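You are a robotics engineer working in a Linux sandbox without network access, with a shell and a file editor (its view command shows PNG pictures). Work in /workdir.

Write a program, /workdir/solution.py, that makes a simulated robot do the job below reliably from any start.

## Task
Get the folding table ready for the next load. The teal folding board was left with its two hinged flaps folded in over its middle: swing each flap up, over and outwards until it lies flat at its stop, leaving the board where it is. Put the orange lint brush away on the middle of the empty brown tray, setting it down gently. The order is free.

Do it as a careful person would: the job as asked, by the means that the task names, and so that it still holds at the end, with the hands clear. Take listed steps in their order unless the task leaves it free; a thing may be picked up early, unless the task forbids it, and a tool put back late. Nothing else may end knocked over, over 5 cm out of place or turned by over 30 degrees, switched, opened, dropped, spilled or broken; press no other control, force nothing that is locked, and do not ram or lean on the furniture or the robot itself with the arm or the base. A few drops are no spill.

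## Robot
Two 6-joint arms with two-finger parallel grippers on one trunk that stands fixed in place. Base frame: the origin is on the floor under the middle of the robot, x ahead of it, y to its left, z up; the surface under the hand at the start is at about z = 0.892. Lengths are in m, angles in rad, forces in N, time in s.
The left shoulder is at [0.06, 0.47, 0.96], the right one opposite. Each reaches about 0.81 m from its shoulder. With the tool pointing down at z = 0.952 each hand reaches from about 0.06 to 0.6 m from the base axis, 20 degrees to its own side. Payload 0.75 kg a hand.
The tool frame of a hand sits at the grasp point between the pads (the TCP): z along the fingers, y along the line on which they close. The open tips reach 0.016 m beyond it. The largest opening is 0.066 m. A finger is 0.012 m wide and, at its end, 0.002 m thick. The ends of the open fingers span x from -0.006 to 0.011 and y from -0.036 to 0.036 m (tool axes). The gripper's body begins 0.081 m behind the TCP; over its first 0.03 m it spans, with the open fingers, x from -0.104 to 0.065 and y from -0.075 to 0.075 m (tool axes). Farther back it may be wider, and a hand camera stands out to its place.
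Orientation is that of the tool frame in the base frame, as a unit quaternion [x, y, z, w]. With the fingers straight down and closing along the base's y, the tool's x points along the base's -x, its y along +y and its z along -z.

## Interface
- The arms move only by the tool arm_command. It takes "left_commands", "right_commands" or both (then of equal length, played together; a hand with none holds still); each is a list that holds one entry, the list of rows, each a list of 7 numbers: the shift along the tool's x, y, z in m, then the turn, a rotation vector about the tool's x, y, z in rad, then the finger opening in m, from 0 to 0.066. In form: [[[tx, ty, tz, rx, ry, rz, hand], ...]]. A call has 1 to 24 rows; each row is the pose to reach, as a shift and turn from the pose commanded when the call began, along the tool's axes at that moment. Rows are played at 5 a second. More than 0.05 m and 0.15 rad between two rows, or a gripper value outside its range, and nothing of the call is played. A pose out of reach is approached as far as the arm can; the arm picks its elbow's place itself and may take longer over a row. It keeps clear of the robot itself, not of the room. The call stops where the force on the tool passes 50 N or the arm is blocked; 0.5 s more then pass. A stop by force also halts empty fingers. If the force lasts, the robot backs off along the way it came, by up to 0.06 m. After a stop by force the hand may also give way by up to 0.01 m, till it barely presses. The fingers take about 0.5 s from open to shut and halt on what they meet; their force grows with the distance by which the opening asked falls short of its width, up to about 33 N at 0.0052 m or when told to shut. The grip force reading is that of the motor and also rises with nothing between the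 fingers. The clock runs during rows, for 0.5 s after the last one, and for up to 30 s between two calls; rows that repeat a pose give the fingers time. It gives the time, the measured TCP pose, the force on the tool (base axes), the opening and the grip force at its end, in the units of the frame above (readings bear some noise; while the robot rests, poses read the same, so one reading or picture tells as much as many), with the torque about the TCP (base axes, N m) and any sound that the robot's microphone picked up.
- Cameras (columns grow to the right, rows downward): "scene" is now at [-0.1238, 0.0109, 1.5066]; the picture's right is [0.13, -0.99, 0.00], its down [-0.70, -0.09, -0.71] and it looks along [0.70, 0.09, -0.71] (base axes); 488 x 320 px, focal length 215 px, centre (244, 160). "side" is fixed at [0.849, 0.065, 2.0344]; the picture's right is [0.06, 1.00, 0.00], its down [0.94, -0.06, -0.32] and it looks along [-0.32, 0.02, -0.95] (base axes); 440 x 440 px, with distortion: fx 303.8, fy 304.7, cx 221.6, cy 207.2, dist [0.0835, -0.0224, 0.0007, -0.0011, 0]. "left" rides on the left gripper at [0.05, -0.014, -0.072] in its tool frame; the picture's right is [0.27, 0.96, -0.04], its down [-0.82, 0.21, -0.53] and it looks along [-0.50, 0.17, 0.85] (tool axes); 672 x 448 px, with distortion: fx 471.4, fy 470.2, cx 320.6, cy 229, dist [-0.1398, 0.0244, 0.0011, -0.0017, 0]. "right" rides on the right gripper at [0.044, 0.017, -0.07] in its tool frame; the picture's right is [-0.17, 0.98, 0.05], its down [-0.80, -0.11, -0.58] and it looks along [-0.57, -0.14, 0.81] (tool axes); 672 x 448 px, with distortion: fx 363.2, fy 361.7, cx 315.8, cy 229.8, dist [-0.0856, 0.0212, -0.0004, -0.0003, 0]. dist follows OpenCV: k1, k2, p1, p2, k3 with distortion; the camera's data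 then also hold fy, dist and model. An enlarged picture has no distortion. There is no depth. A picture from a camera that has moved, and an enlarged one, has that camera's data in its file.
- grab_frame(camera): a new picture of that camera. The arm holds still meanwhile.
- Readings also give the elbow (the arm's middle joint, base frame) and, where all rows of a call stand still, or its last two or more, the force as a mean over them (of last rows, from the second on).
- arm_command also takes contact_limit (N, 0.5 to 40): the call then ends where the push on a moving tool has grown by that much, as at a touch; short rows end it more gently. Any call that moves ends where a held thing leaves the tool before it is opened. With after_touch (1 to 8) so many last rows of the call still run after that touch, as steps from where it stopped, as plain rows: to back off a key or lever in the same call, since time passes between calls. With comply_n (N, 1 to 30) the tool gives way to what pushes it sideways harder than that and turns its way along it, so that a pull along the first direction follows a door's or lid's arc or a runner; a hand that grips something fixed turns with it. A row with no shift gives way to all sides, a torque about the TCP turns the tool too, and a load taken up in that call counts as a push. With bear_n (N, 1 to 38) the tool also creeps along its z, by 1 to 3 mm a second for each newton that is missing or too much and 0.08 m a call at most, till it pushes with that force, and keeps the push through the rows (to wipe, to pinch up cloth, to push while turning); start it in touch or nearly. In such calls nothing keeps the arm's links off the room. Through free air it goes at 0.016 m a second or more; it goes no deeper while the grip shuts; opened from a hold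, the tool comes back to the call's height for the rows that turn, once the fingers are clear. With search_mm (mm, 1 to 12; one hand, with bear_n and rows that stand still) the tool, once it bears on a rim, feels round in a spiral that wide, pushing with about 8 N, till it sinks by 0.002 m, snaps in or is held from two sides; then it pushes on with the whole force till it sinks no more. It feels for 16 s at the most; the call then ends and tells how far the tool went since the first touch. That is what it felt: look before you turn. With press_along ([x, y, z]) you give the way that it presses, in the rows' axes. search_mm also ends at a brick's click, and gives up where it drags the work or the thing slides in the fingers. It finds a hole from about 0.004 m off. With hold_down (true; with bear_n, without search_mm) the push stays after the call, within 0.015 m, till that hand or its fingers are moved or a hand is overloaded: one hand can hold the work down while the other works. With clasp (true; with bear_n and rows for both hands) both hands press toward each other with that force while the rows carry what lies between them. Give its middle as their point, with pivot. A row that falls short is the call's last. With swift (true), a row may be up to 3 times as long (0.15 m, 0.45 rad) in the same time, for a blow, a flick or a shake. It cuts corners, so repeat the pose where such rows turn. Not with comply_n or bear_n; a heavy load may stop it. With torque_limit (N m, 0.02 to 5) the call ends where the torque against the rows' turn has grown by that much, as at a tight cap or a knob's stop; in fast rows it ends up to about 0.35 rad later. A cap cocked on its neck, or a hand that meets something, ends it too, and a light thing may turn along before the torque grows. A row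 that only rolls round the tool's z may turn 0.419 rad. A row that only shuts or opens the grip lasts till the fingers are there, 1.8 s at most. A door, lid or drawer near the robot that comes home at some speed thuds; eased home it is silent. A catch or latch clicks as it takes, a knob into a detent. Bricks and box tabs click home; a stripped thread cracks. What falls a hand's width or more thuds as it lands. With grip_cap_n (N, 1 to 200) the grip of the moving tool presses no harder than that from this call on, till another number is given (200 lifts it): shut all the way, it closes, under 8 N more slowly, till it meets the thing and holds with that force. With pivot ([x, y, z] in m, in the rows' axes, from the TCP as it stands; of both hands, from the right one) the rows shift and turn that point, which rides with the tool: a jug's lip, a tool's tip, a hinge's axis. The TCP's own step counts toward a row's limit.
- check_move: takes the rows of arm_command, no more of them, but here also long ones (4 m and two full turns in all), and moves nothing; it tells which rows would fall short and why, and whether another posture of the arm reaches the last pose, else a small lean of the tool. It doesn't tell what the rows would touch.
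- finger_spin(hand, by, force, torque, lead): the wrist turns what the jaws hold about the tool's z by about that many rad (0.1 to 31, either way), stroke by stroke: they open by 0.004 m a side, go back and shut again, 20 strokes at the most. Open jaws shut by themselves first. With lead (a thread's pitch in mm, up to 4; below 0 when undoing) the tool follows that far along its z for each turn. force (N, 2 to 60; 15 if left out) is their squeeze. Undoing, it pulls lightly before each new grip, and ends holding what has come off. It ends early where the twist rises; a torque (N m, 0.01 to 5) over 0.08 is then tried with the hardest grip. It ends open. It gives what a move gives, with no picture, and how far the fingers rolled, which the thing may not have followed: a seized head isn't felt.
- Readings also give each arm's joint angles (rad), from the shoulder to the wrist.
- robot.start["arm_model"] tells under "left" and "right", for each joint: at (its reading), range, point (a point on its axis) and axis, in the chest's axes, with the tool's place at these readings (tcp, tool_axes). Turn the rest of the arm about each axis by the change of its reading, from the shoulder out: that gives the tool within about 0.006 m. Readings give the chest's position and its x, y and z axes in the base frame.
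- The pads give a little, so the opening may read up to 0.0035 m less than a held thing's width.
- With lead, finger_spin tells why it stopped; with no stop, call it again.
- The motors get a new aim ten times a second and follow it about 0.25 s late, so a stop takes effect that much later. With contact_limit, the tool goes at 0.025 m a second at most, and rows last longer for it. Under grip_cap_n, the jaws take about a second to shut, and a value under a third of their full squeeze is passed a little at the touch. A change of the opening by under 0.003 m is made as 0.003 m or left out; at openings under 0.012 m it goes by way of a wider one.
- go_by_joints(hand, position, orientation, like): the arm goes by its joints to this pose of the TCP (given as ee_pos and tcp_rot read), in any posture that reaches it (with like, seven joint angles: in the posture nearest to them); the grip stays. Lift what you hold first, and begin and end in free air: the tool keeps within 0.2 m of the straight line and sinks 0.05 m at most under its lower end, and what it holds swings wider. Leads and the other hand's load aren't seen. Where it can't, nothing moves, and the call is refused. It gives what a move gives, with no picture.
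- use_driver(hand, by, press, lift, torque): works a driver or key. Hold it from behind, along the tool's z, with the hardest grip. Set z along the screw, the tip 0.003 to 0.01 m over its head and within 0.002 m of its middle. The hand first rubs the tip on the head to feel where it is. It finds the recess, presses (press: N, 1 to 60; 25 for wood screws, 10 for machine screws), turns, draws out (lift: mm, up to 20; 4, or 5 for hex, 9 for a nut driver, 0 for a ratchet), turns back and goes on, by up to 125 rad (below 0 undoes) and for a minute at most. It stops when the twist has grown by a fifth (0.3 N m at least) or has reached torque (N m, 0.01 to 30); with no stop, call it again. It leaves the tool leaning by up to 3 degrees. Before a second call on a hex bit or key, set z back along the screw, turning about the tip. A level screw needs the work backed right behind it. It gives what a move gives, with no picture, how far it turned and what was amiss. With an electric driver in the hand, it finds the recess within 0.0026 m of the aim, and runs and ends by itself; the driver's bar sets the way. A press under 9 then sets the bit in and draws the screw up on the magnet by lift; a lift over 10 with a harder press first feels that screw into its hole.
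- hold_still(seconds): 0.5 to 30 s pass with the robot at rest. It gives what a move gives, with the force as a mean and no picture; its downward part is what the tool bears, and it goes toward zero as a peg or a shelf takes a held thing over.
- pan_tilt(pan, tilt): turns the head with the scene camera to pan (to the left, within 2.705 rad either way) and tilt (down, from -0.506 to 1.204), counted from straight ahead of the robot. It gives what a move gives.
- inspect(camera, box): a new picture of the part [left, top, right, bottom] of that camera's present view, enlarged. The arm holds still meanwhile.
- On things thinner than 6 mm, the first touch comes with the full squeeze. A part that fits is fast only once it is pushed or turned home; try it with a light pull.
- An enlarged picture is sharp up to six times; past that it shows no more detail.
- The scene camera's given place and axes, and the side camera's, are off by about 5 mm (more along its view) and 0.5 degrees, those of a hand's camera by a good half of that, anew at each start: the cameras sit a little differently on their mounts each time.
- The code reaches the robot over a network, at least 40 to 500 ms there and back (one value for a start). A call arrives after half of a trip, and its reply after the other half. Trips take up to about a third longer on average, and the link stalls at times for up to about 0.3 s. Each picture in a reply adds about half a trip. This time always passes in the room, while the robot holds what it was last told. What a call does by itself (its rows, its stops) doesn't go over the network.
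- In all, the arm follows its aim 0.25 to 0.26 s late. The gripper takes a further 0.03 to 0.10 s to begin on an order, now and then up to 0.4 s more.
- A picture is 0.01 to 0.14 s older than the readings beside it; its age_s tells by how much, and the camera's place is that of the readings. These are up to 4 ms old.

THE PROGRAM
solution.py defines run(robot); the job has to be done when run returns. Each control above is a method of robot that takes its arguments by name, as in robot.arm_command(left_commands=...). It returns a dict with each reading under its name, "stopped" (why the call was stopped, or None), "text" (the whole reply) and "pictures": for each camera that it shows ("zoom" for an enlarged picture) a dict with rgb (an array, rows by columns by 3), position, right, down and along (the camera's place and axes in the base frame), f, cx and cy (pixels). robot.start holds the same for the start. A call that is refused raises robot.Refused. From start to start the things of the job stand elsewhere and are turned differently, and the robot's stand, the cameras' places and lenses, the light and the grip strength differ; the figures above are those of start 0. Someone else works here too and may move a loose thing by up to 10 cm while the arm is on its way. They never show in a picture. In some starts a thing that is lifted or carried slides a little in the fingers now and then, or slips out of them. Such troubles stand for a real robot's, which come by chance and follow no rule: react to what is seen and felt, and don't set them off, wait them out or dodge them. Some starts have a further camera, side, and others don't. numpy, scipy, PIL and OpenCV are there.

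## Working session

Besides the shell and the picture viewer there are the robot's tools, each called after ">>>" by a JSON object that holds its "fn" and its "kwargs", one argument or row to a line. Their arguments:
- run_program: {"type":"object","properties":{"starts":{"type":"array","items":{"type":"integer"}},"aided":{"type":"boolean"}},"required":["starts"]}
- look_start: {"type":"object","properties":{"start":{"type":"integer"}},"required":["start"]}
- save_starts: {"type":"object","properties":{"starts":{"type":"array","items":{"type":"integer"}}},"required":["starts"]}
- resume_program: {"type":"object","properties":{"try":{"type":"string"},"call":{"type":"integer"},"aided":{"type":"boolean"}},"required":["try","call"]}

Start 0 reads:
t: 0.0
left_ee_pos: [0.3668, 0.4509, 1.1213]
left_tcp_rot: [0.0, 1.0, 0.001, -0.005]
left_wrist_force: [-0.7, -0.2, 0.0]
left_ft_torque: [0.01, 0.04, -0.01]
left_gripper_width: 0.0659
left_grasp_force: 0.0
left_joint angles: [0.063, -0.148, 0.0, 1.532, 0.0, 1.768, 0.061]
left_elbow: [0.075, 0.4689, 1.2662]
right_ee_pos: [0.2999, -0.4706, 1.1571]
right_tcp_rot: [0.001, 1.0, -0.001, -0.005]
right_wrist_force: [0.4, -0.1, 0.0]
right_ft_torque: [-0.02, -0.04, -0.03]
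right_gripper_width: 0.0659
right_grasp_force: 0.0
right_joint angles: [-0.002, -0.337, 0.0, 1.588, -0.002, 1.901, 0.0]
right_elbow: [0.0172, -0.47, 1.2632]
chest position: [-0.0, 0.0001, 0.96]
chest axes: [[1.0, 0.0, 0.0], [0.0, 1.0, 0.0], [0.0, 0.0, 1.0]]
head pan, tilt: [0.131, 0.785]
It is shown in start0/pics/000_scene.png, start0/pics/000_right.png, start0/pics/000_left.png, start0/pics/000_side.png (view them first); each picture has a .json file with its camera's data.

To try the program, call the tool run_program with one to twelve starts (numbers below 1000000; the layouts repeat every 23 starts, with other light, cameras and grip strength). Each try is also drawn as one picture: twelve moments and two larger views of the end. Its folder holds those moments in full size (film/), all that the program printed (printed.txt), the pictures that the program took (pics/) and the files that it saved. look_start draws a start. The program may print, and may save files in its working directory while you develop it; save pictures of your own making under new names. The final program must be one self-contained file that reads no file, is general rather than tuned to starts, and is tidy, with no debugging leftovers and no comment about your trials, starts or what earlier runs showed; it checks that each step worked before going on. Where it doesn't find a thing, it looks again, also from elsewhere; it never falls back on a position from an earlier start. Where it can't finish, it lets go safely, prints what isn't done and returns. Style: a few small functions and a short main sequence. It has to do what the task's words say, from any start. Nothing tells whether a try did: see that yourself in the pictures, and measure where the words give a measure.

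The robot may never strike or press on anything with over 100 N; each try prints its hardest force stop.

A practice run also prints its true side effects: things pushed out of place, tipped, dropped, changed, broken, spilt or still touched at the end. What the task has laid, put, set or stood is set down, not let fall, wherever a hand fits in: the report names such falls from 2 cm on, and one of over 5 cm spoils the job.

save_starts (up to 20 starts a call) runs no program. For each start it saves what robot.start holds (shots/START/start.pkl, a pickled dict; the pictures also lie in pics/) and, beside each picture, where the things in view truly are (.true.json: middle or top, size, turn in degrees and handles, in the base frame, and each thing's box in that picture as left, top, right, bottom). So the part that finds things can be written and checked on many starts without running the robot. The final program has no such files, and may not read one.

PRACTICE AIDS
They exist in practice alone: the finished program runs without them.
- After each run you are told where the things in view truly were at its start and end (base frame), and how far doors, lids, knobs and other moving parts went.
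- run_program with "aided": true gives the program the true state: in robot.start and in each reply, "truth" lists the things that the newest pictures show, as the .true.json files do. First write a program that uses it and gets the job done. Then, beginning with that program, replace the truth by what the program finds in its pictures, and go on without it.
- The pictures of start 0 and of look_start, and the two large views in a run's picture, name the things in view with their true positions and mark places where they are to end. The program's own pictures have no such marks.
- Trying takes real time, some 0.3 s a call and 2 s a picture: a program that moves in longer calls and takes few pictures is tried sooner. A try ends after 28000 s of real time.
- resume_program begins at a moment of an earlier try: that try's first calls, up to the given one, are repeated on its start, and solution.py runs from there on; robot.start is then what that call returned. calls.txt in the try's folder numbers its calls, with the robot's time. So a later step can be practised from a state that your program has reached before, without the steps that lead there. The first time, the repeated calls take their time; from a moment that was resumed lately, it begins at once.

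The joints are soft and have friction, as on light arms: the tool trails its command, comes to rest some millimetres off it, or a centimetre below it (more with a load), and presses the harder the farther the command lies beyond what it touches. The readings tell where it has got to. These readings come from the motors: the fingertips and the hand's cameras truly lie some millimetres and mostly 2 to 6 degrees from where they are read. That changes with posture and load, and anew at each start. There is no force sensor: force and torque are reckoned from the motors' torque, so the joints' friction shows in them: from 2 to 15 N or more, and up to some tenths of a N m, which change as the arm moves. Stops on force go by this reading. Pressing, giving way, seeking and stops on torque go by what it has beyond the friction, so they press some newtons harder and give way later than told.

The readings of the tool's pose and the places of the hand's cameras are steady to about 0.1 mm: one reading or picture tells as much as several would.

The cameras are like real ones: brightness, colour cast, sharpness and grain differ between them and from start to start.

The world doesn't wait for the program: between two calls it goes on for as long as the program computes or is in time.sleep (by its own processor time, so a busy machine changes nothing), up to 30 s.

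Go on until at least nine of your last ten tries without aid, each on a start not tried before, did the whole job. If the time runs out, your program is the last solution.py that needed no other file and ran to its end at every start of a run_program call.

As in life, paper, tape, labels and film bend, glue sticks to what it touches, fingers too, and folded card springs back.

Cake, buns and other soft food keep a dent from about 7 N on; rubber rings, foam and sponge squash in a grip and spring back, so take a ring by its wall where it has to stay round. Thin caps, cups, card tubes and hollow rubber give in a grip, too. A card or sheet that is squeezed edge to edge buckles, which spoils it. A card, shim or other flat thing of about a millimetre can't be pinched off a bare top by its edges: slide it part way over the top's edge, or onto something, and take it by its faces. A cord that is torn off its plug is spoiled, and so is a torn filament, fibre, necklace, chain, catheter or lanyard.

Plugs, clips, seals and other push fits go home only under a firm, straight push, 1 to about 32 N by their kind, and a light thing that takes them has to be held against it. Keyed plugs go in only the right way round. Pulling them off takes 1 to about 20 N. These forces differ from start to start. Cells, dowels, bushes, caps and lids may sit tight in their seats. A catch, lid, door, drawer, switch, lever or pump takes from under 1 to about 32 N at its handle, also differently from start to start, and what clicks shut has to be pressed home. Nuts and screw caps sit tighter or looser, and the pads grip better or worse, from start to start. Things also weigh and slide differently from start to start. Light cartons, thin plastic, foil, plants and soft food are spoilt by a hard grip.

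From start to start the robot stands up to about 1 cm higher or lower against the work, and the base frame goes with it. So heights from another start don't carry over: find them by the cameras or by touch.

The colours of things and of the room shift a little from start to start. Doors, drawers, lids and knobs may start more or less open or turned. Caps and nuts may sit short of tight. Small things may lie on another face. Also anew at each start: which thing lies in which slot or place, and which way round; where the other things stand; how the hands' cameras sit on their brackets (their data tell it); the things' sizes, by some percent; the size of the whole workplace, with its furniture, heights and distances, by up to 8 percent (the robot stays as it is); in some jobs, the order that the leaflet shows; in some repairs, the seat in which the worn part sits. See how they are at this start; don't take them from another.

```bash
cd /workdir; ls -laR . | head -50; cat start0/pics/*.json; nproc; free -g; python3 -V
```

```text
.:
total 16
drwxr-xr-x  4 agent agent 4096 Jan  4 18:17 .
drwxr-xr-x 22 root  root  4096 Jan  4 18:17 ..
drwxr-xr-x  2 agent agent 4096 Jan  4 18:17 pics
drwxr-xr-x  3 agent agent 4096 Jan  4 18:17 start0

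./pics:
total 8
drwxr-xr-x 2 agent agent 4096 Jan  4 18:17 .
drwxr-xr-x 4 agent agent 4096 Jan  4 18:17 ..

./start0:
total 12
drwxr-xr-x 3 agent agent 4096 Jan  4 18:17 .
drwxr-xr-x 4 agent agent 4096 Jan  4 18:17 ..
drwxr-xr-x 2 agent agent 4096 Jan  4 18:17 pics

./start0/pics:
total 1244
drwxr-xr-x 2 agent agent   4096 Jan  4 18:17 .
drwxr-xr-x 3 agent agent   4096 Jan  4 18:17 ..
-rw-r--r-- 1 agent agent    276 Jan  1  1970 000_left.json
-rw-r--r-- 1 agent agent 300559 Jan  1  1970 000_left.png
-rw-r--r-- 1 agent agent    280 Jan  1  1970 000_right.json
-rw-r--r-- 1 agent agent 369617 Jan  1  1970 000_right.png
-rw-r--r-- 1 agent agent    199 Jan  1  1970 000_scene.json
-rw-r--r-- 1 agent agent 271739 Jan  1  1970 000_scene.png
-rw-r--r-- 1 agent agent    273 Jan  1  1970 000_side.json
-rw-r--r-- 1 agent agent 294939 Jan  1  1970 000_side.png
{"position": [0.3178, 0.4362, 1.1945], "right": [-0.2734, 0.9611, 0.0392], "down": [0.8286, 0.2147, 0.517], "along": [0.4885, 0.1739, -0.8551], "f": 471.4, "cx": 320.6, "cy": 229.0, "fy": 470.2, "dist": [-0.1398, 0.0244, 0.0011, -0.0017, 0], "model": "radial", "age_s": 0.028}{"position": [0.2583, -0.4553, 1.2276], "right": [0.1733, 0.9834, -0.0553], "down": [0.8107, -0.1105, 0.575], "along": [0.5593, -0.1444, -0.8162], "f": 363.2, "cx": 315.8, "cy": 229.8, "fy": 361.7, "dist": [-0.0856, 0.0212, -0.0004, -0.0003, 0], "model": "radial", "age_s": 0.046}{"position": [-0.1238, 0.0109, 1.5066], "right": [0.1305, -0.9915, 0.0], "down": [-0.7005, -0.0922, -0.7076], "along": [0.7016, 0.0923, -0.7066], "f": 215.2, "cx": 244.0, "cy": 160.0, "age_s": 0.017}{"position": [0.849, 0.065, 2.0344], "right": [0.0646, 0.9979, 0.0], "down": [0.9442, -0.0612, -0.3237], "along": [-0.323, 0.0209, -0.9462], "f": 303.8, "cx": 221.6, "cy": 207.2, "fy": 304.7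, "dist": [0.0835, -0.0224, 0.0007, -0.0011, 0], "model": "radial", "age_s": 0.034}2
               total        used        free      shared  buff/cache   available
Mem:               3           0           3           0           0           3
Swap:              0           0           0
Python 3.13.15
```

View /workdir/start0/pics/000_scene.png

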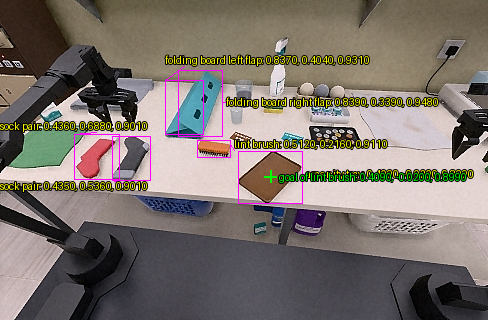

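View /workdir/start0/pics/000_right.png

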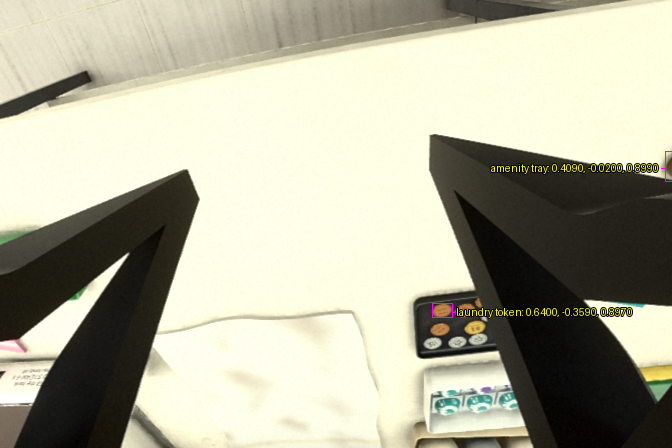

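View /workdir/start0/pics/000_left.png

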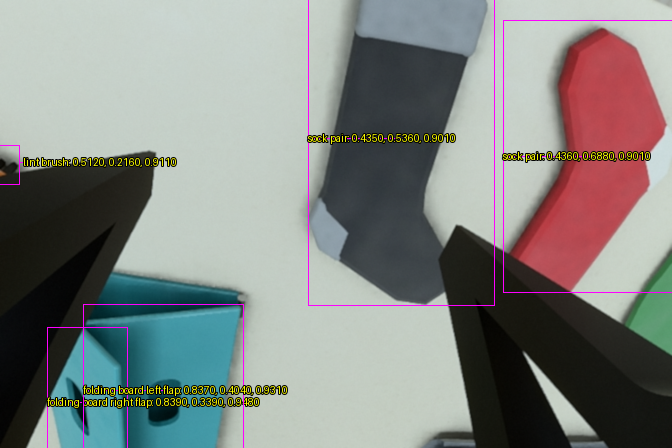

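View /workdir/start0/pics/000_side.png

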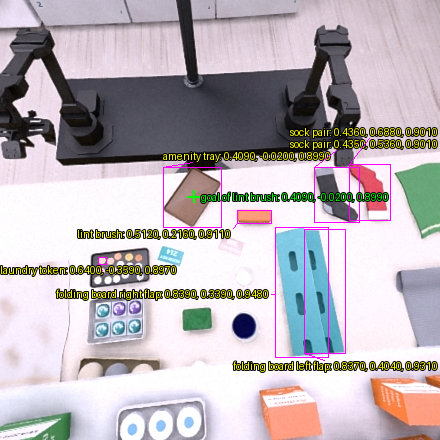

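>>> {"fn": "save_starts", "kwargs": {
  "starts": [0,1,2,3,4,5,6,7,8,9,10,11,12,13,14,15,16,17,18,19]
}}

```text
shots/0: start.pkl, pics/000_scene.true.json, pics/000_right.true.json, pics/000_left.true.json, pics/000_side.true.json
shots/1: start.pkl, pics/000_scene.true.json, pics/000_right.true.json, pics/000_left.true.json, pics/000_side.true.json
shots/2: start.pkl, pics/000_scene.true.json, pics/000_right.true.json, pics/000_left.true.json, pics/000_side.true.json
shots/3: start.pkl, pics/000_scene.true.json, pics/000_right.true.json, pics/000_left.true.json, pics/000_side.true.json
shots/4: start.pkl, pics/000_scene.true.json, pics/000_right.true.json, pics/000_left.true.json, pics/000_side.true.json
shots/5: start.pkl, pics/000_scene.true.json, pics/000_right.true.json, pics/000_left.true.json, pics/000_side.true.json
shots/6: start.pkl, pics/000_scene.true.json, pics/000_right.true.json, pics/000_left.true.json, pics/000_side.true.json
shots/7: start.pkl, pics/000_scene.true.json, pics/000_right.true.json, pics/000_left.true.json, pics/000_side.true.json
shots/8: start.pkl, pics/000_scene.true.json, pics/000_right.true.json, pics/000_left.true.json, pics/000_side.true.json
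shots/9: start.pkl, pics/000_scene.true.json, pics/000_right.true.json, pics/000_left.true.json, pics/000_side.true.json
shots/10: start.pkl, pics/000_scene.true.json, pics/000_right.true.json, pics/000_left.true.json, pics/000_side.true.json
shots/11: start.pkl, pics/000_scene.true.json, pics/000_right.true.json, pics/000_left.true.json, pics/000_side.true.json
shots/12: start.pkl, pics/000_scene.true.json, pics/000_right.true.json, pics/000_left.true.json, pics/000_side.true.json
shots/13: start.pkl, pics/000_scene.true.json, pics/000_right.true.json, pics/000_left.true.json, pics/000_side.true.json
shots/14: start.pkl, pics/000_scene.true.json, pics/000_right.true.json, pics/000_left.true.json, pics/000_side.true.json
shots/15: start.pkl, pics/000_scene.true.json, pics/000_right.true.json, pics/000_left.true.json, pics/000_side.true.json
shots/16: start.pkl, pics/000_scene.true.json, pics/000_right.true.json, pics/000_left.true.json, pics/000_side.true.json
shots/17: start.pkl, pics/000_scene.true.json, pics/000_right.true.json, pics/000_left.true.json, pics/000_side.true.json
shots/18: start.pkl, pics/000_scene.true.json, pics/000_right.true.json, pics/000_left.true.json, pics/000_side.true.json
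shots/19: start.pkl, pics/000_scene.true.json, pics/000_right.true.json, pics/000_left.true.json, pics/000_side.true.json
```

```bash
cd /workdir; ls -R shots | head -40; cat shots/0/pics/*scene.true.json; pip list 2>/dev/null
```

```text
shots:
0
1
10
11
12
13
14
15
16
17
18
19
2
3
4
5
6
7
8
9

shots/0:
pics
start.pkl

shots/0/pics:
000_left.json
000_left.png
000_left.true.json
000_right.json
000_right.png
000_right.true.json
000_scene.json
000_scene.png
000_scene.true.json
000_side.json
000_side.png
000_side.true.json

{"time_s": 0.0, "things": [{"name": "folding board right flap", "centre": [0.839, 0.339, 0.948], "handles": [[0.615, 0.374, 0.982]], "moves": "turns", "axis": [-1.0, -0.02, 0.0], "pivot": [0.84, 0.295, 0.903], "now": 140.8, "shut_open": [0.0, 160.0], "box": [178, 70, 222, 136]}, {"name": "folding board left flap", "centre": [0.837, 0.404, 0.931], "handles": [[0.615, 0.349, 0.95]], "moves": "turns", "axis": [1.0, 0.02, 0.0], "pivot": [0.836, 0.461, 0.903], "now": 160.0, "shut_open": [0.0, 160.0], "box": [165, 80, 203, 134]}, {"name": "lint brush", "centre": [0.512, 0.216, 0.911], "size": [0.131, 0.048, 0.039], "yaw": -95.0, "tilt": 0, "foot_top_z": [0.892, 0.931], "box": [197, 140, 230, 157]}, {"name": "amenity tray", "centre": [0.409, -0.02, 0.899], "size": [0.218, 0.142, 0.015], "yaw": 145.0, "tilt": 0, "foot_top_z": [0.892, 0.907], "box": [238, 151, 302, 203]}, {"name": "sock pair", "centre": [0.435, 0.536, 0.901], "corners": [[0.319, 0.552, 0.901], [0.325, 0.484, 0.901], [0.514, 0.502, 0.901], [0.54, 0.612, 0.901]], "top_z": 0.911, "box": [112, 136, 150, 180]}, {"name": "sock pair", "centre": [0.436, 0.688, 0.901], "corners": [[0.362, 0.733, 0.901], [0.321, 0.628, 0.901], [0.548, 0.657, 0.901], [0.552, 0.724, 0.901]], "top_z": 0.911, "box": [74, 134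, 119, 179]}, {"name": "laundry token", "centre": [0.64, -0.359, 0.897], "size": [0.026, 0.026, 0.002], "yaw": 103.0, "tilt": 0, "foot_top_z": [0.896, 0.898]}]}
```

```bash
cd /workdir; cat > summ.py <<'E'
import json,glob,pickle,numpy as np,sys
for s in sorted(int(p.split('/')[1]) for p in glob.glob('shots/*')):
    th={}
    for f in glob.glob(f'shots/{s}/pics/*.true.json'):
        for t in json.load(open(f))['things']: th[t['name']]=t
    st=pickle.load(open(f'shots/{s}/start.pkl','rb'))
    print('==',s,list(st['pictures']),st['left_ee_pos'],st['right_ee_pos'],st.get('head pan, tilt'), st['pictures']['scene']['position'],st['pictures']['scene']['f'])
    for n in sorted(th):
        if 'sock' in n or 'token' in n: continue
        t=dict(th[n]); t.pop('box',0);t.pop('name');t.pop('moves',0); print('  ',n,t)
E
python3 summ.py; python3 -c "
import pickle
s=pickle.load(open('shots/0/start.pkl','rb'))
for k,v in s.items():
    if k!='pictures': print(k,':',v)
print({k:{a:(b.shape if a=='rgb' else b) for a,b in v.items()} for k,v in s['pictures'].items()})
"; python3 -c "
import cv2,scipy,numpy;print(cv2.__version__,scipy.__version__,numpy.__version__)
import matplotlib"
```

```text
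== 0 ['scene', 'right', 'left', 'side'] [0.3668, 0.4509, 1.1213] [0.2999, -0.4706, 1.1571] [0.131, 0.785] [-0.1238  0.0109  1.5066] 215.2
   amenity tray {'centre': [0.409, -0.02, 0.899], 'size': [0.218, 0.142, 0.015], 'yaw': 145.0, 'tilt': 0, 'foot_top_z': [0.892, 0.907]}
   folding board left flap {'centre': [0.837, 0.404, 0.931], 'handles': [[0.615, 0.349, 0.95]], 'axis': [1.0, 0.02, 0.0], 'pivot': [0.836, 0.461, 0.903], 'now': 160.0, 'shut_open': [0.0, 160.0]}
   folding board right flap {'centre': [0.839, 0.339, 0.948], 'handles': [[0.615, 0.374, 0.982]], 'axis': [-1.0, -0.02, 0.0], 'pivot': [0.84, 0.295, 0.903], 'now': 140.8, 'shut_open': [0.0, 160.0]}
   lint brush {'centre': [0.512, 0.216, 0.911], 'size': [0.131, 0.048, 0.039], 'yaw': -95.0, 'tilt': 0, 'foot_top_z': [0.892, 0.931]}
== 1 ['scene', 'right', 'left', 'side'] [0.3669, 0.2017, 1.046] [0.267, -0.1132, 1.0818] [0.113, 0.782] [-0.1236  0.0095  1.5068] 218.6
   amenity tray {'centre': [0.442, -0.182, 0.808], 'size': [0.201, 0.13, 0.014], 'yaw': -172.0, 'tilt': 0, 'foot_top_z': [0.801, 0.815]}
   folding board left flap {'centre': [0.813, 0.129, 0.837], 'handles': [[0.613, 0.076, 0.853]], 'axis': [1.0, 0.04, 0.0], 'pivot': [0.811, 0.18, 0.811], 'now': 160.0, 'shut_open': [0.0, 160.0]}
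   folding board right flap {'centre': [0.815, 0.069, 0.852], 'handles': [[0.612, 0.099, 0.883]], 'axis': [-1.0, -0.04, 0.0], 'pivot': [0.817, 0.03, 0.811], 'now': 140.8, 'shut_open': [0.0, 160.0]}
   lint brush {'centre': [0.442, -0.004, 0.819], 'size': [0.12, 0.044, 0.036], 'yaw': 172.0, 'tilt': 0, 'foot_top_z': [0.801, 0.837]}
== 2 ['scene', 'right', 'left', 'side'] [0.3114, 0.1701, 1.095] [0.3338, -0.118, 1.0337] [0.07, 0.63] [-0.1169  0.0062  1.5201] 200.6
   amenity tray {'centre': [0.501, -0.252, 0.818], 'size': [0.202, 0.131, 0.014], 'yaw': -16.0, 'tilt': 0, 'foot_top_z': [0.811, 0.825]}
   dosing cup {'centre': [0.713, -0.069, 0.843], 'size': [0.062, 0.06, 0.065], 'yaw': 73.0, 'tilt': 0, 'foot_top_z': [0.811, 0.875]}
   folding board left flap {'centre': [0.797, 0.217, 0.849], 'handles': [[0.59, 0.143, 0.866]], 'axis': [0.99, 0.12, 0.0], 'pivot': [0.79, 0.271, 0.821], 'now': 160.0, 'shut_open': [0.0, 160.0]}
   folding board right flap {'centre': [0.805, 0.154, 0.865], 'handles': [[0.587, 0.167, 0.897]], 'axis': [-0.99, -0.12, 0.0], 'pivot': [0.81, 0.112, 0.821], 'now': 140.8, 'shut_open': [0.0, 160.0]}
   lint brush {'centre': [0.461, 0.042, 0.829], 'size': [0.121, 0.044, 0.036], 'yaw': -86.0, 'tilt': 0, 'foot_top_z': [0.811, 0.847]}
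   room key card {'centre': [0.673, -0.197, 0.811], 'size': [0.081, 0.051, 0.001], 'yaw': -63.0, 'tilt': 0, 'foot_top_z': [0.811, 0.811]}
== 3 ['scene', 'right', 'left', 'side'] [0.3003, 0.4701, 1.1572] [0.2585, -0.3287, 1.2117] [-0.524, 0.532] [-0.1262 -0.0467  1.5291] 234.7
   amenity tray {'centre': [0.416, -0.763, 0.93], 'size': [0.199, 0.129, 0.014], 'yaw': -104.0, 'tilt': 0, 'foot_top_z': [0.923, 0.937]}
   face cloth {'centre': [0.49, 0.205, 0.926], 'corners': [[0.35, 0.337, 0.929], [0.361, 0.06, 0.926], [0.643, 0.065, 0.926], [0.632, 0.342, 0.926]], 'top_z': 0.93, 'own_corners': [[0.643, 0.065, 0.926], [0.632, 0.342, 0.926], [0.35, 0.337, 0.929], [0.361, 0.06, 0.926]], 'lies_open': 1.0}
   folding board left flap {'centre': [0.809, -0.391, 0.967], 'handles': [[0.562, -0.427, 0.987]], 'axis': [1.0, -0.08, 0.0], 'pivot': [0.814, -0.33, 0.936], 'now': 160.0, 'shut_open': [0.0, 160.0]}
   folding board right flap {'centre': [0.804, -0.463, 0.985], 'handles': [[0.564, -0.399, 1.022]], 'axis': [-1.0, 0.08, 0.0], 'pivot': [0.8, -0.511, 0.936], 'now': 140.8, 'shut_open': [0.0, 160.0]}
   lint brush {'centre': [0.406, -0.514, 0.941], 'size': [0.119, 0.044, 0.036], 'yaw': -128.0, 'tilt': 0, 'foot_top_z': [0.923, 0.959]}
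== 4 ['scene', 'right', 'left', 'side'] [0.2763, 0.0869, 1.0557] [0.3264, -0.1369, 1.0349] [-0.129, 0.887] [-0.1292 -0.0102  1.4983] 223.5
   amenity tray {'centre': [0.366, -0.297, 0.82], 'size': [0.198, 0.129, 0.014], 'yaw': 42.0, 'tilt': 0, 'foot_top_z': [0.813, 0.827]}
   folding board left flap {'centre': [0.798, 0.024, 0.851], 'handles': [[0.582, -0.002, 0.868]], 'axis': [0.99, -0.1, 0.0], 'pivot': [0.803, 0.078, 0.823], 'now': 160.0, 'shut_open': [0.0, 160.0]}
   folding board right flap {'centre': [0.792, -0.038, 0.867], 'handles': [[0.584, 0.022, 0.899]], 'axis': [-0.99, 0.1, 0.0], 'pivot': [0.788, -0.08, 0.823], 'now': 140.8, 'shut_open': [0.0, 160.0]}
   lint brush {'centre': [0.5, -0.053, 0.831], 'size': [0.119, 0.044, 0.036], 'yaw': -88.0, 'tilt': 0, 'foot_top_z': [0.813, 0.848]}
   room key card {'centre': [0.616, -0.361, 0.813], 'size': [0.08, 0.05, 0.001], 'yaw': -67.0, 'tilt': 0, 'foot_top_z': [0.813, 0.814]}
== 5 ['scene', 'right', 'left', 'side'] [0.2654, 0.3593, 1.1525] [0.3004, -0.47, 1.1581] [0.208, 0.754] [-0.1235  0.0176  1.5092] 198.9
   amenity tray {'centre': [0.518, 0.067, 0.916], 'size': [0.222, 0.144, 0.016], 'yaw': -71.0, 'tilt': 0, 'foot_top_z': [0.908, 0.923]}
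   folding board left flap {'centre': [0.838, 0.426, 0.952], 'handles': [[0.595, 0.343, 0.973]], 'axis': [0.99, 0.11, 0.0], 'pivot': [0.831, 0.489, 0.92], 'now': 160.0, 'shut_open': [0.0, 160.0]}
   folding board right flap {'centre': [0.846, 0.353, 0.971], 'handles': [[0.592, 0.371, 1.009]], 'axis': [-0.99, -0.11, 0.0], 'pivot': [0.851, 0.304, 0.92], 'now': 140.8, 'shut_open': [0.0, 160.0]}
   lint brush {'centre': [0.345, 0.308, 0.928], 'size': [0.133, 0.049, 0.04], 'yaw': 165.0, 'tilt': 0, 'foot_top_z': [0.908, 0.948]}
== 6 ['scene', 'right', 'left', 'side'] [0.3001, 0.4699, 1.1582] [0.2567, -0.3307, 1.184] [-0.559, 0.73] [-0.1337 -0.0458  1.5112] 186.9
   amenity tray {'centre': [0.355, -0.79, 0.916], 'size': [0.226, 0.147, 0.016], 'yaw': 134.0, 'tilt': 0, 'foot_top_z': [0.908, 0.924]}
   face cloth {'centre': [0.501, 0.279, 0.911], 'corners': [[0.358, 0.405, 0.913], [0.378, 0.13, 0.911], [0.658, 0.145, 0.911], [0.638, 0.42, 0.911]], 'top_z': 0.915, 'own_corners': [[0.658, 0.145, 0.911], [0.638, 0.42, 0.911], [0.358, 0.405, 0.913], [0.378, 0.13, 0.911]], 'lies_open': 1.0}
   folding board left flap {'centre': [0.838, -0.303, 0.952], 'handles': [[0.594, -0.346, 0.971]], 'axis': [1.0, -0.04, 0.0], 'pivot': [0.841, -0.242, 0.92], 'now': 160.0, 'shut_open': [0.0, 160.0]}
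   folding board right flap {'centre': [0.835, -0.374, 0.97], 'handles': [[0.595, -0.319, 1.006]], 'axis': [-1.0, 0.04, 0.0], 'pivot': [0.833, -0.422, 0.92], 'now': 140.8, 'shut_open': [0.0, 160.0]}
   lint brush {'centre': [0.49, -0.473, 0.928], 'size': [0.135, 0.05, 0.041], 'yaw': -168.0, 'tilt': 0, 'foot_top_z': [0.908, 0.949]}
== 7 ['scene', 'right', 'left', 'side'] [0.3582, 0.2166, 1.0602] [0.2743, -0.0956, 1.1] [-0.157, 0.702] [-0.1205 -0.0137  1.5137] 196.4
   amenity tray {'centre': [0.362, -0.243, 0.841], 'size': [0.18, 0.117, 0.013], 'yaw': 129.0, 'tilt': 0, 'foot_top_z': [0.835, 0.847]}
   folding board left flap {'centre': [0.771, 0.129, 0.874], 'handles': [[0.554, 0.078, 0.891]], 'axis': [1.0, 0.01, 0.0], 'pivot': [0.77, 0.184, 0.846], 'now': 160.0, 'shut_open': [0.0, 160.0]}
   folding board right flap {'centre': [0.772, 0.065, 0.89], 'handles': [[0.554, 0.102, 0.923]], 'axis': [-1.0, -0.01, 0.0], 'pivot': [0.773, 0.022, 0.846], 'now': 140.8, 'shut_open': [0.0, 160.0]}
   lint brush {'centre': [0.369, -0.011, 0.851], 'size': [0.108, 0.04, 0.032], 'yaw': 179.0, 'tilt': 0, 'foot_top_z': [0.835, 0.867]}
   room key card {'centre': [0.536, -0.31, 0.835], 'size': [0.083, 0.052, 0.001], 'yaw': -92.0, 'tilt': 0, 'foot_top_z': [0.835, 0.836]}
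== 8 ['scene', 'right', 'left', 'side'] [0.325, 0.1416, 1.0327] [0.3453, -0.0778, 1.0304] [-0.024, 0.778] [-0.1229 -0.0021  1.5071] 182.0
   amenity tray {'centre': [0.475, -0.246, 0.814], 'size': [0.19, 0.123, 0.013], 'yaw': 108.0, 'tilt': 0, 'foot_top_z': [0.808, 0.821]}
   folding board left flap {'centre': [0.831, 0.147, 0.846], 'handles': [[0.618, 0.083, 0.864]], 'axis': [1.0, 0.08, 0.0], 'pivot': [0.827, 0.202, 0.819], 'now': 160.0, 'shut_open': [0.0, 160.0]}
   folding board right flap {'centre': [0.836, 0.084, 0.863], 'handles': [[0.617, 0.107, 0.895]], 'axis': [-1.0, -0.08, 0.0], 'pivot': [0.839, 0.041, 0.819], 'now': 140.8, 'shut_open': [0.0, 160.0]}
   lint brush {'centre': [0.451, 0.069, 0.825], 'size': [0.114, 0.042, 0.034], 'yaw': 49.0, 'tilt': 0, 'foot_top_z': [0.808, 0.842]}
   room key card {'centre': [0.616, -0.201, 0.808], 'size': [0.081, 0.051, 0.001], 'yaw': -126.0, 'tilt': 0, 'foot_top_z': [0.808, 0.808]}
== 9 ['scene', 'right', 'left', 'side'] [0.2714, 0.1031, 1.1101] [0.3098, -0.172, 1.1102] [-0.185, 0.7] [-0.1208 -0.0162  1.5139] 228.6
   amenity tray {'centre': [0.367, -0.339, 0.881], 'size': [0.204, 0.133, 0.014], 'yaw': -96.0, 'tilt': 0, 'foot_top_z': [0.874, 0.888]}
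   folding board left flap {'centre': [0.833, 0.105, 0.916], 'handles': [[0.593, 0.064, 0.935]], 'axis': [1.0, -0.05, 0.0], 'pivot': [0.836, 0.164, 0.886], 'now': 160.0, 'shut_open': [0.0, 160.0]}
   folding board right flap {'centre': [0.829, 0.035, 0.934], 'handles': [[0.594, 0.09, 0.97]], 'axis': [-1.0, 0.05, 0.0], 'pivot': [0.827, -0.012, 0.886], 'now': 140.8, 'shut_open': [0.0, 160.0]}
   lint brush {'centre': [0.371, -0.16, 0.892], 'size': [0.123, 0.045, 0.037], 'yaw': 8.0, 'tilt': 0, 'foot_top_z': [0.874, 0.911]}
   room key card {'centre': [0.556, -0.375, 0.874], 'size': [0.088, 0.055, 0.001], 'yaw': -128.0, 'tilt': 0, 'foot_top_z': [0.874, 0.875]}
== 10 ['scene', 'right', 'left', 'side'] [0.3023, 0.1852, 1.0872] [0.3495, -0.0598, 1.0345] [-0.234, 0.705] [-0.1219 -0.0203  1.5134] 214.5
   amenity tray {'centre': [0.466, -0.192, 0.815], 'size': [0.192, 0.125, 0.013], 'yaw': 10.0, 'tilt': 0, 'foot_top_z': [0.809, 0.822]}
   dosing cup {'centre': [0.729, -0.051, 0.842], 'size': [0.064, 0.062, 0.067], 'yaw': 145.0, 'tilt': 0, 'foot_top_z': [0.809, 0.876]}
   folding board left flap {'centre': [0.822, 0.175, 0.848], 'handles': [[0.6, 0.125, 0.866]], 'axis': [1.0, 0.01, 0.0], 'pivot': [0.822, 0.231, 0.82], 'now': 160.0, 'shut_open': [0.0, 160.0]}
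   folding board right flap {'centre': [0.822, 0.11, 0.865], 'handles': [[0.6, 0.15, 0.898]], 'axis': [-1.0, -0.01, 0.0], 'pivot': [0.823, 0.066, 0.82], 'now': 140.8, 'shut_open': [0.0, 160.0]}
   lint brush {'centre': [0.423, 0.089, 0.826], 'size': [0.115, 0.042, 0.035], 'yaw': 39.0, 'tilt': 0, 'foot_top_z': [0.809, 0.843]}
   room key card {'centre': [0.65, -0.267, 0.809], 'size': [0.081, 0.051, 0.001], 'yaw': -107.0, 'tilt': 0, 'foot_top_z': [0.809, 0.809]}
== 11 ['scene', 'right', 'left', 'side'] [0.3106, 0.1713, 1.1015] [0.2722, -0.1006, 1.1] [-0.269, 0.785] [-0.1262 -0.0223  1.5066] 190.6
   amenity tray {'centre': [0.447, -0.231, 0.884], 'size': [0.189, 0.123, 0.013], 'yaw': -88.0, 'tilt': 0, 'foot_top_z': [0.878, 0.891]}
   folding board left flap {'centre': [0.828, 0.141, 0.916], 'handles': [[0.613, 0.098, 0.933]], 'axis': [1.0, -0.02, 0.0], 'pivot': [0.829, 0.195, 0.888], 'now': 160.0, 'shut_open': [0.0, 160.0]}
   folding board right flap {'centre': [0.827, 0.078, 0.932], 'handles': [[0.614, 0.122, 0.964]], 'axis': [-1.0, 0.02, 0.0], 'pivot': [0.826, 0.036, 0.888], 'now': 140.8, 'shut_open': [0.0, 160.0]}
   lint brush {'centre': [0.513, 0.011, 0.895], 'size': [0.114, 0.042, 0.034], 'yaw': -137.0, 'tilt': 0, 'foot_top_z': [0.878, 0.912]}
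   room key card {'centre': [0.573, -0.163, 0.878], 'size': [0.088, 0.055, 0.001], 'yaw': -83.0, 'tilt': 0, 'foot_top_z': [0.878, 0.879]}
== 12 ['scene', 'right', 'left', 'side'] [0.3334, 0.2537, 1.1069] [0.2805, -0.0741, 1.074] [0.112, 0.84] [-0.1264  0.009   1.502 ] 239.6
   amenity tray {'centre': [0.369, -0.138, 0.827], 'size': [0.182, 0.118, 0.013], 'yaw': -80.0, 'tilt': 0, 'foot_top_z': [0.82, 0.833]}
   folding board left flap {'centre': [0.76, 0.222, 0.856], 'handles': [[0.563, 0.162, 0.873]], 'axis': [1.0, 0.08, 0.0], 'pivot': [0.756, 0.273, 0.83], 'now': 160.0, 'shut_open': [0.0, 160.0]}
   folding board right flap {'centre': [0.765, 0.163, 0.871], 'handles': [[0.562, 0.184, 0.902]], 'axis': [-1.0, -0.08, 0.0], 'pivot': [0.768, 0.124, 0.83], 'now': 140.8, 'shut_open': [0.0, 160.0]}
   lint brush {'centre': [0.408, 0.037, 0.837], 'size': [0.109, 0.04, 0.033], 'yaw': -159.0, 'tilt': 0, 'foot_top_z': [0.82, 0.853]}
   room key card {'centre': [0.615, -0.123, 0.821], 'size': [0.081, 0.051, 0.001], 'yaw': -57.0, 'tilt': 0, 'foot_top_z': [0.82, 0.821]}
== 13 ['scene', 'right', 'left', 'side'] [0.3346, 0.4307, 1.1397] [0.3002, -0.471, 1.1579] [0.124, 0.93] [-0.1317  0.0095  1.4949] 233.0
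   amenity tray {'centre': [0.348, -0.047, 0.918], 'size': [0.208, 0.135, 0.015], 'yaw': -94.0, 'tilt': 0, 'foot_top_z': [0.911, 0.925]}
   coin tray {'centre': [0.628, -0.311, 0.918], 'size': [0.211, 0.124, 0.015], 'yaw': 91.0, 'tilt': 0, 'foot_top_z': [0.911, 0.926]}
   dollar coin {'centre': [0.64, -0.331, 0.916], 'size': [0.028, 0.028, 0.002], 'yaw': -81.0, 'tilt': 0, 'foot_top_z': [0.915, 0.917]}
   folding board left flap {'centre': [0.804, 0.396, 0.95], 'handles': [[0.584, 0.343, 0.968]], 'axis': [1.0, 0.01, 0.0], 'pivot': [0.803, 0.451, 0.922], 'now': 160.0, 'shut_open': [0.0, 160.0]}
   folding board right flap {'centre': [0.805, 0.331, 0.967], 'handles': [[0.584, 0.368, 1.0]], 'axis': [-1.0, -0.01, 0.0], 'pivot': [0.805, 0.287, 0.922], 'now': 140.8, 'shut_open': [0.0, 160.0]}
   lint brush {'centre': [0.406, 0.375, 0.93], 'size': [0.125, 0.046, 0.037], 'yaw': -124.0, 'tilt': 0, 'foot_top_z': [0.911, 0.948]}
   quarter coin {'centre': [0.666, -0.39, 0.916], 'size': [0.025, 0.025, 0.002], 'yaw': -155.0, 'tilt': 0, 'foot_top_z': [0.915, 0.917]}
== 14 ['scene', 'right', 'left', 'side'] [0.3128, 0.1668, 1.0549] [0.3346, -0.1161, 1.0285] [0.012, 0.93] [-1.3110e-01  9.0000e-04  1.4949e+00] 252.1
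   amenity tray {'centre': [0.401, -0.274, 0.813], 'size': [0.201, 0.13, 0.014], 'yaw': -162.0, 'tilt': 0, 'foot_top_z': [0.806, 0.82]}
   dosing cup {'centre': [0.704, -0.169, 0.838], 'size': [0.056, 0.054, 0.064], 'yaw': 39.0, 'tilt': 0, 'foot_top_z': [0.806, 0.87]}
   folding board left flap {'centre': [0.799, 0.084, 0.844], 'handles': [[0.585, 0.039, 0.862]], 'axis': [1.0, -0.01, 0.0], 'pivot': [0.8, 0.138, 0.817], 'now': 160.0, 'shut_open': [0.0, 160.0]}
   folding board right flap {'centre': [0.799, 0.021, 0.861], 'handles': [[0.585, 0.063, 0.893]], 'axis': [-1.0, 0.01, 0.0], 'pivot': [0.798, -0.021, 0.817], 'now': 140.8, 'shut_open': [0.0, 160.0]}
   lint brush {'centre': [0.395, 0.011, 0.824], 'size': [0.12, 0.044, 0.036], 'yaw': -158.0, 'tilt': 0, 'foot_top_z': [0.806, 0.842]}
   room key card {'centre': [0.59, -0.376, 0.807], 'size': [0.08, 0.051, 0.001], 'yaw': -108.0, 'tilt': 0, 'foot_top_z': [0.806, 0.807]}
== 15 ['scene', 'right', 'left', 'side'] [0.2572, 0.1338, 1.1456] [0.2811, -0.0719, 1.121] [-0.014, 0.925] [-1.3080e-01 -1.0000e-03  1.4954e+00] 198.2
   amenity tray {'centre': [0.348, -0.297, 0.896], 'size': [0.201, 0.131, 0.014], 'yaw': 27.0, 'tilt': 0, 'foot_top_z': [0.889, 0.903]}
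   dosing cup {'centre': [0.651, -0.149, 0.923], 'size': [0.061, 0.06, 0.068], 'yaw': 41.0, 'tilt': 0, 'foot_top_z': [0.889, 0.957]}
   folding board left flap {'centre': [0.794, 0.167, 0.93], 'handles': [[0.564, 0.109, 0.949]], 'axis': [1.0, 0.03, 0.0], 'pivot': [0.792, 0.226, 0.901], 'now': 160.0, 'shut_open': [0.0, 160.0]}
   folding board right flap {'centre': [0.796, 0.099, 0.948], 'handles': [[0.563, 0.136, 0.983]], 'axis': [-1.0, -0.03, 0.0], 'pivot': [0.797, 0.054, 0.901], 'now': 140.8, 'shut_open': [0.0, 160.0]}
   lint brush {'centre': [0.345, -0.009, 0.907], 'size': [0.121, 0.044, 0.036], 'yaw': 109.0, 'tilt': 0, 'foot_top_z': [0.889, 0.925]}
   room key card {'centre': [0.575, -0.289, 0.889], 'size': [0.089, 0.056, 0.001], 'yaw': -51.0, 'tilt': 0, 'foot_top_z': [0.889, 0.89]}
== 16 ['scene', 'right', 'left', 'side'] [0.3644, 0.2055, 1.0415] [0.2712, -0.1026, 1.0712] [-0.241, 0.979] [-0.1362 -0.0175  1.4913] 219.6
   amenity tray {'centre': [0.419, -0.269, 0.796], 'size': [0.189, 0.123, 0.013], 'yaw': 169.0, 'tilt': 0, 'foot_top_z': [0.79, 0.803]}
   folding board left flap {'centre': [0.739, 0.171, 0.824], 'handles': [[0.549, 0.111, 0.84]], 'axis': [1.0, 0.09, 0.0], 'pivot': [0.735, 0.22, 0.799], 'now': 160.0, 'shut_open': [0.0, 160.0]}
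   folding board right flap {'centre': [0.744, 0.114, 0.839], 'handles': [[0.547, 0.133, 0.868]], 'axis': [-1.0, -0.09, 0.0], 'pivot': [0.747, 0.076, 0.799], 'now': 140.8, 'shut_open': [0.0, 160.0]}
   lint brush {'centre': [0.344, 0.007, 0.807], 'size': [0.113, 0.041, 0.034], 'yaw': 167.0, 'tilt': 0, 'foot_top_z': [0.79, 0.824]}
   room key card {'centre': [0.52, -0.13, 0.79], 'size': [0.079, 0.05, 0.001], 'yaw': -95.0, 'tilt': 0, 'foot_top_z': [0.79, 0.79]}
== 17 ['scene', 'right', 'left', 'side'] [0.3309, 0.127, 1.047] [0.2705, -0.1066, 1.1106] [-0.23, 0.723] [-0.1225 -0.0198  1.5119] 219.4
   amenity tray {'centre': [0.386, -0.266, 0.836], 'size': [0.203, 0.132, 0.014], 'yaw': 62.0, 'tilt': 0, 'foot_top_z': [0.829, 0.843]}
   folding board left flap {'centre': [0.821, 0.056, 0.866], 'handles': [[0.611, 0.034, 0.883]], 'axis': [0.99, -0.11, 0.0], 'pivot': [0.827, 0.108, 0.84], 'now': 160.0, 'shut_open': [0.0, 160.0]}
   folding board right flap {'centre': [0.814, -0.004, 0.881], 'handles': [[0.614, 0.057, 0.912]], 'axis': [-0.99, 0.11, 0.0], 'pivot': [0.809, -0.044, 0.84], 'now': 140.8, 'shut_open': [0.0, 160.0]}
   lint brush {'centre': [0.516, 0.093, 0.847], 'size': [0.122, 0.045, 0.037], 'yaw': -3.0, 'tilt': 0, 'foot_top_z': [0.829, 0.866]}
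   room key card {'centre': [0.546, -0.235, 0.83], 'size': [0.082, 0.052, 0.001], 'yaw': -105.0, 'tilt': 0, 'foot_top_z': [0.829, 0.83]}
== 18 ['scene', 'right', 'left', 'side'] [0.3582, 0.2164, 1.0593] [0.3338, -0.1175, 1.0273] [-0.323, 0.695] [-0.1236 -0.0278  1.5143] 189.4
   amenity tray {'centre': [0.368, -0.271, 0.809], 'size': [0.199, 0.129, 0.014], 'yaw': 68.0, 'tilt': 0, 'foot_top_z': [0.802, 0.816]}
   dosing cup {'centre': [0.672, -0.095, 0.833], 'size': [0.061, 0.06, 0.061], 'yaw': 56.0, 'tilt': 0, 'foot_top_z': [0.802, 0.864]}
   folding board left flap {'centre': [0.814, 0.139, 0.841], 'handles': [[0.593, 0.103, 0.859]], 'axis': [1.0, -0.06, 0.0], 'pivot': [0.817, 0.195, 0.813], 'now': 160.0, 'shut_open': [0.0, 160.0]}
   folding board right flap {'centre': [0.81, 0.075, 0.858], 'handles': [[0.594, 0.128, 0.891]], 'axis': [-1.0, 0.06, 0.0], 'pivot': [0.808, 0.032, 0.813], 'now': 140.8, 'shut_open': [0.0, 160.0]}
   lint brush {'centre': [0.508, -0.003, 0.82], 'size': [0.119, 0.044, 0.036], 'yaw': 177.0, 'tilt': 0, 'foot_top_z': [0.802, 0.838]}
   room key card {'centre': [0.651, -0.3, 0.803], 'size': [0.08, 0.05, 0.001], 'yaw': -115.0, 'tilt': 0, 'foot_top_z': [0.802, 0.803]}
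== 19 ['scene', 'right', 'left', 'side'] [0.263, 0.1238, 1.0876] [0.2794, -0.0783, 1.097] [-0.079, 0.984] [-0.1346 -0.0057  1.491 ] 207.7
   amenity tray {'centre': [0.389, -0.246, 0.835], 'size': [0.191, 0.124, 0.013], 'yaw': -151.0, 'tilt': 0, 'foot_top_z': [0.829, 0.842]}
   folding board left flap {'centre': [0.844, 0.106, 0.866], 'handles': [[0.633, 0.081, 0.882]], 'axis': [0.99, -0.1, 0.0], 'pivot': [0.849, 0.158, 0.839], 'now': 160.0, 'shut_open': [0.0, 160.0]}
   folding board right flap {'centre': [0.837, 0.045, 0.881], 'handles': [[0.635, 0.105, 0.912]], 'axis': [-0.99, 0.1, 0.0], 'pivot': [0.833, 0.005, 0.839], 'now': 140.8, 'shut_open': [0.0, 160.0]}
   lint brush {'centre': [0.471, 0.151, 0.846], 'size': [0.115, 0.042, 0.034], 'yaw': 157.0, 'tilt': 0, 'foot_top_z': [0.829, 0.863]}
stopped : None
text : t: 0.0
left_ee_pos: [0.3668, 0.4509, 1.1213]
left_tcp_rot: [0.0, 1.0, 0.001, -0.005]
left_wrist_force: [-0.7, -0.2, 0.0]
left_ft_torque: [0.01, 0.04, -0.01]
left_gripper_width: 0.0659
left_grasp_force: 0.0
left_joint angles: [0.063, -0.148, 0.0, 1.532, 0.0, 1.768, 0.061]
left_elbow: [0.075, 0.4689, 1.2662]
right_ee_pos: [0.2999, -0.4706, 1.1571]
right_tcp_rot: [0.001, 1.0, -0.001, -0.005]
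right_wrist_force: [0.4, -0.1, 0.0]
right_ft_torque: [-0.02, -0.04, -0.03]
right_gripper_width: 0.0659
right_grasp_force: 0.0
right_joint angles: [-0.002, -0.337, 0.0, 1.588, -0.002, 1.901, 0.0]
right_elbow: [0.0172, -0.47, 1.2632]
chest position: [-0.0, 0.0001, 0.96]
chest axes: [[1.0, 0.0, 0.0], [0.0, 1.0, 0.0], [0.0, 0.0, 1.0]]
head pan, tilt: [0.131, 0.785]
t : 0.0
left_ee_pos : [0.3668, 0.4509, 1.1213]
left_tcp_rot : [0.0, 1.0, 0.001, -0.005]
left_wrist_force : [-0.7, -0.2, 0.0]
left_ft_torque : [0.01, 0.04, -0.01]
left_gripper_width : 0.0659
left_grasp_force : 0.0
left_joint angles : [0.063, -0.148, 0.0, 1.532, 0.0, 1.768, 0.061]
left_elbow : [0.075, 0.4689, 1.2662]
right_ee_pos : [0.2999, -0.4706, 1.1571]
right_tcp_rot : [0.001, 1.0, -0.001, -0.005]
right_wrist_force : [0.4, -0.1, 0.0]
right_ft_torque : [-0.02, -0.04, -0.03]
right_gripper_width : 0.0659
right_grasp_force : 0.0
right_joint angles : [-0.002, -0.337, 0.0, 1.588, -0.002, 1.901, 0.0]
right_elbow : [0.0172, -0.47, 1.2632]
chest position : [-0.0, 0.0001, 0.96]
chest axes : [[1.0, 0.0, 0.0], [0.0, 1.0, 0.0], [0.0, 0.0, 1.0]]
head pan, tilt : [0.131, 0.785]
arm_model : {'left': {'at': [0.06248, -0.148, 0.0, 1.53257, -0.00052, 1.76749, 0.06178], 'range': [[-3.05433, 3.05433], [-1.81514, 1.22173], [0.0, 0.0], [0.03491, 3.10669], [-3.05433, 3.05433], [-1.8326, 2.19911], [-3.05433, 3.05433]], 'point': [[0.06, 0.47, -0.048], [0.06, 0.47, 0.0], [0.06, 0.47, 0.0], [0.0746, 0.4691, 0.3055], [0.2708, 0.4568, 0.3425], [0.3689, 0.4507, 0.361], [0.3678, 0.4508, 0.2563]], 'axis': [[0.0, 0.0, -1.0], [0.0625, 0.998, 0.0], [0.0, 0.0, 0.0], [0.0625, 0.998, 0.0], [-0.9808, 0.0614, -0.185], [0.0624, 0.9981, 0.0005], [0.0106, -0.0012, 0.9999]], 'slides': [False, False, False, False, False, False, False], 'tcp': [0.3668, 0.4509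, 0.1613], 'tool_axes': [[-1.0, -0.0003, 0.0098], [-0.0002, 1.0, 0.0012], [-0.0098, 0.0012, -1.0]]}, 'right': {'at': [-0.00175, -0.33598, 0.0, 1.58808, -0.00122, 1.90049, -0.00035], 'range': [[-3.05433, 3.05433], [-1.81514, 1.22173], [0.0, 0.0], [0.03491, 3.10669], [-3.05433, 3.05433], [-1.8326, 2.19911], [-3.05433, 3.05433]], 'point': [[0.06, -0.47, -0.0481], [0.06, -0.47, 0.0], [0.06, -0.47, 0.0], [0.0173, -0.4699, 0.3029], [0.2072, -0.4702, 0.3655], [0.3022, -0.4704, 0.3969], [0.301, -0.4705, 0.2921]], 'axis': [[0.0, 0.0, 1.0], [0.0017, 1.0, 0.0], [0.0, 0.0, 0.0], [0.0017, 1.0, 0.0], [0.9496, -0.0016, 0.3133], [0.0021, 1.0, -0.0011], [-0.0109, -0.0011, -0.9999]], 'slides': [False, False, False, False, False, False, False], 'tcp': [0.3001, -0.4706, 0.1971], 'tool_axes': [[-0.9999, 0.0025, 0.0101], [0.0024, 1.0, -0.0011], [-0.0101, -0.0011, -0.9999]]}}
{'scene': {'position': array([-0.1238,  0.0109,  1.5066]), 'right': array([ 0.1305, -0.9915,  0.    ]), 'down': array([-0.7005, -0.0922, -0.7076]), 'along': array([ 0.7016,  0.0923, -0.7066]), 'f': 215.2, 'cx': 244.0, 'cy': 160.0, 'age_s': 0.017, 'rgb': (320, 488, 3)}, 'right': {'position': array([ 0.2583, -0.4553,  1.2276]), 'right': array([ 0.1733,  0.9834, -0.0553]), 'down': array([ 0.8107, -0.1105,  0.575 ]), 'along': array([ 0.5593, -0.1444, -0.8162]), 'f': 363.2, 'cx': 315.8, 'cy': 229.8, 'fy': 361.7, 'dist': array([-0.0856,  0.0212, -0.0004, -0.0003,  0.    ]), 'model': 'radial', 'age_s': 0.046, 'rgb': (448, 672, 3)}, 'left': {'position': array([0.3178, 0.4362, 1.1945]), 'right': array([-0.2734,  0.9611,  0.0392]), 'down': array([0.8286, 0.2147, 0.517 ]), 'along': array([ 0.4885,  0.1739, -0.8551]), 'f': 471.4, 'cx': 320.6, 'cy': 229.0, 'fy': 470.2, 'dist': array([-0.1398,  0.0244,  0.0011, -0.0017,  0.    ]), 'model':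 'radial', 'age_s': 0.028, 'rgb': (448, 672, 3)}, 'side': {'position': array([0.849 , 0.065 , 2.0344]), 'right': array([0.0646, 0.9979, 0.    ]), 'down': array([ 0.9442, -0.0612, -0.3237]), 'along': array([-0.323 ,  0.0209, -0.9462]), 'f': 303.8, 'cx': 221.6, 'cy': 207.2, 'fy': 304.7, 'dist': array([ 0.0835, -0.0224,  0.0007, -0.0011,  0.    ]), 'model': 'radial', 'age_s': 0.034, 'rgb': (440, 440, 3)}}
4.12.0 1.16.1 2.3.5Traceback (most recent call last):
  File "<string>", line 3, in <module>
    import matplotlib
ModuleNotFoundError: No module named 'matplotlib'
```

```bash
cd /workdir; mkdir -p v; cat > mont.py <<'E'
import sys,cv2,numpy as np
def mont(files,cols,out,scale=1,labels=None):
    ims=[cv2.imread(f) if isinstance(f,str) else f for f in files]
    ims=[cv2.resize(i,None,fx=scale,fy=scale,interpolation=cv2.INTER_CUBIC if scale>1 else cv2.INTER_AREA) for i in ims]
    h=max(i.shape[0] for i in ims);w=max(i.shape[1] for i in ims)
    rows=(len(ims)+cols-1)//cols
    M=np.zeros((rows*h,cols*w,3),np.uint8)
    for k,i in enumerate(ims):
        M[k//cols*h:k//cols*h+i.shape[0],k%cols*w:k%cols*w+i.shape[1]]=i
        l=labels[k] if labels else (files[k][-28:] if isinstance(files[k],str) else str(k))
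        cv2.putText(M,str(l),(k%cols*w+3,k//cols*h+14),0,.45,(0,0,0),3);cv2.putText(M,str(l),(k%cols*w+3,k//cols*h+14),0,.45,(0,255,255),1)
    cv2.imwrite(out,M)
if __name__=='__main__':
    mont(sys.argv[4:],int(sys.argv[2]),sys.argv[1],float(sys.argv[3]))
E
python3 mont.py v/a.png 4 1 shots/{0..19}/pics/000_scene.png; python3 mont.py v/b.png 5 .9 shots/{0..19}/pics/000_side.png
```

```text
(no output)
```

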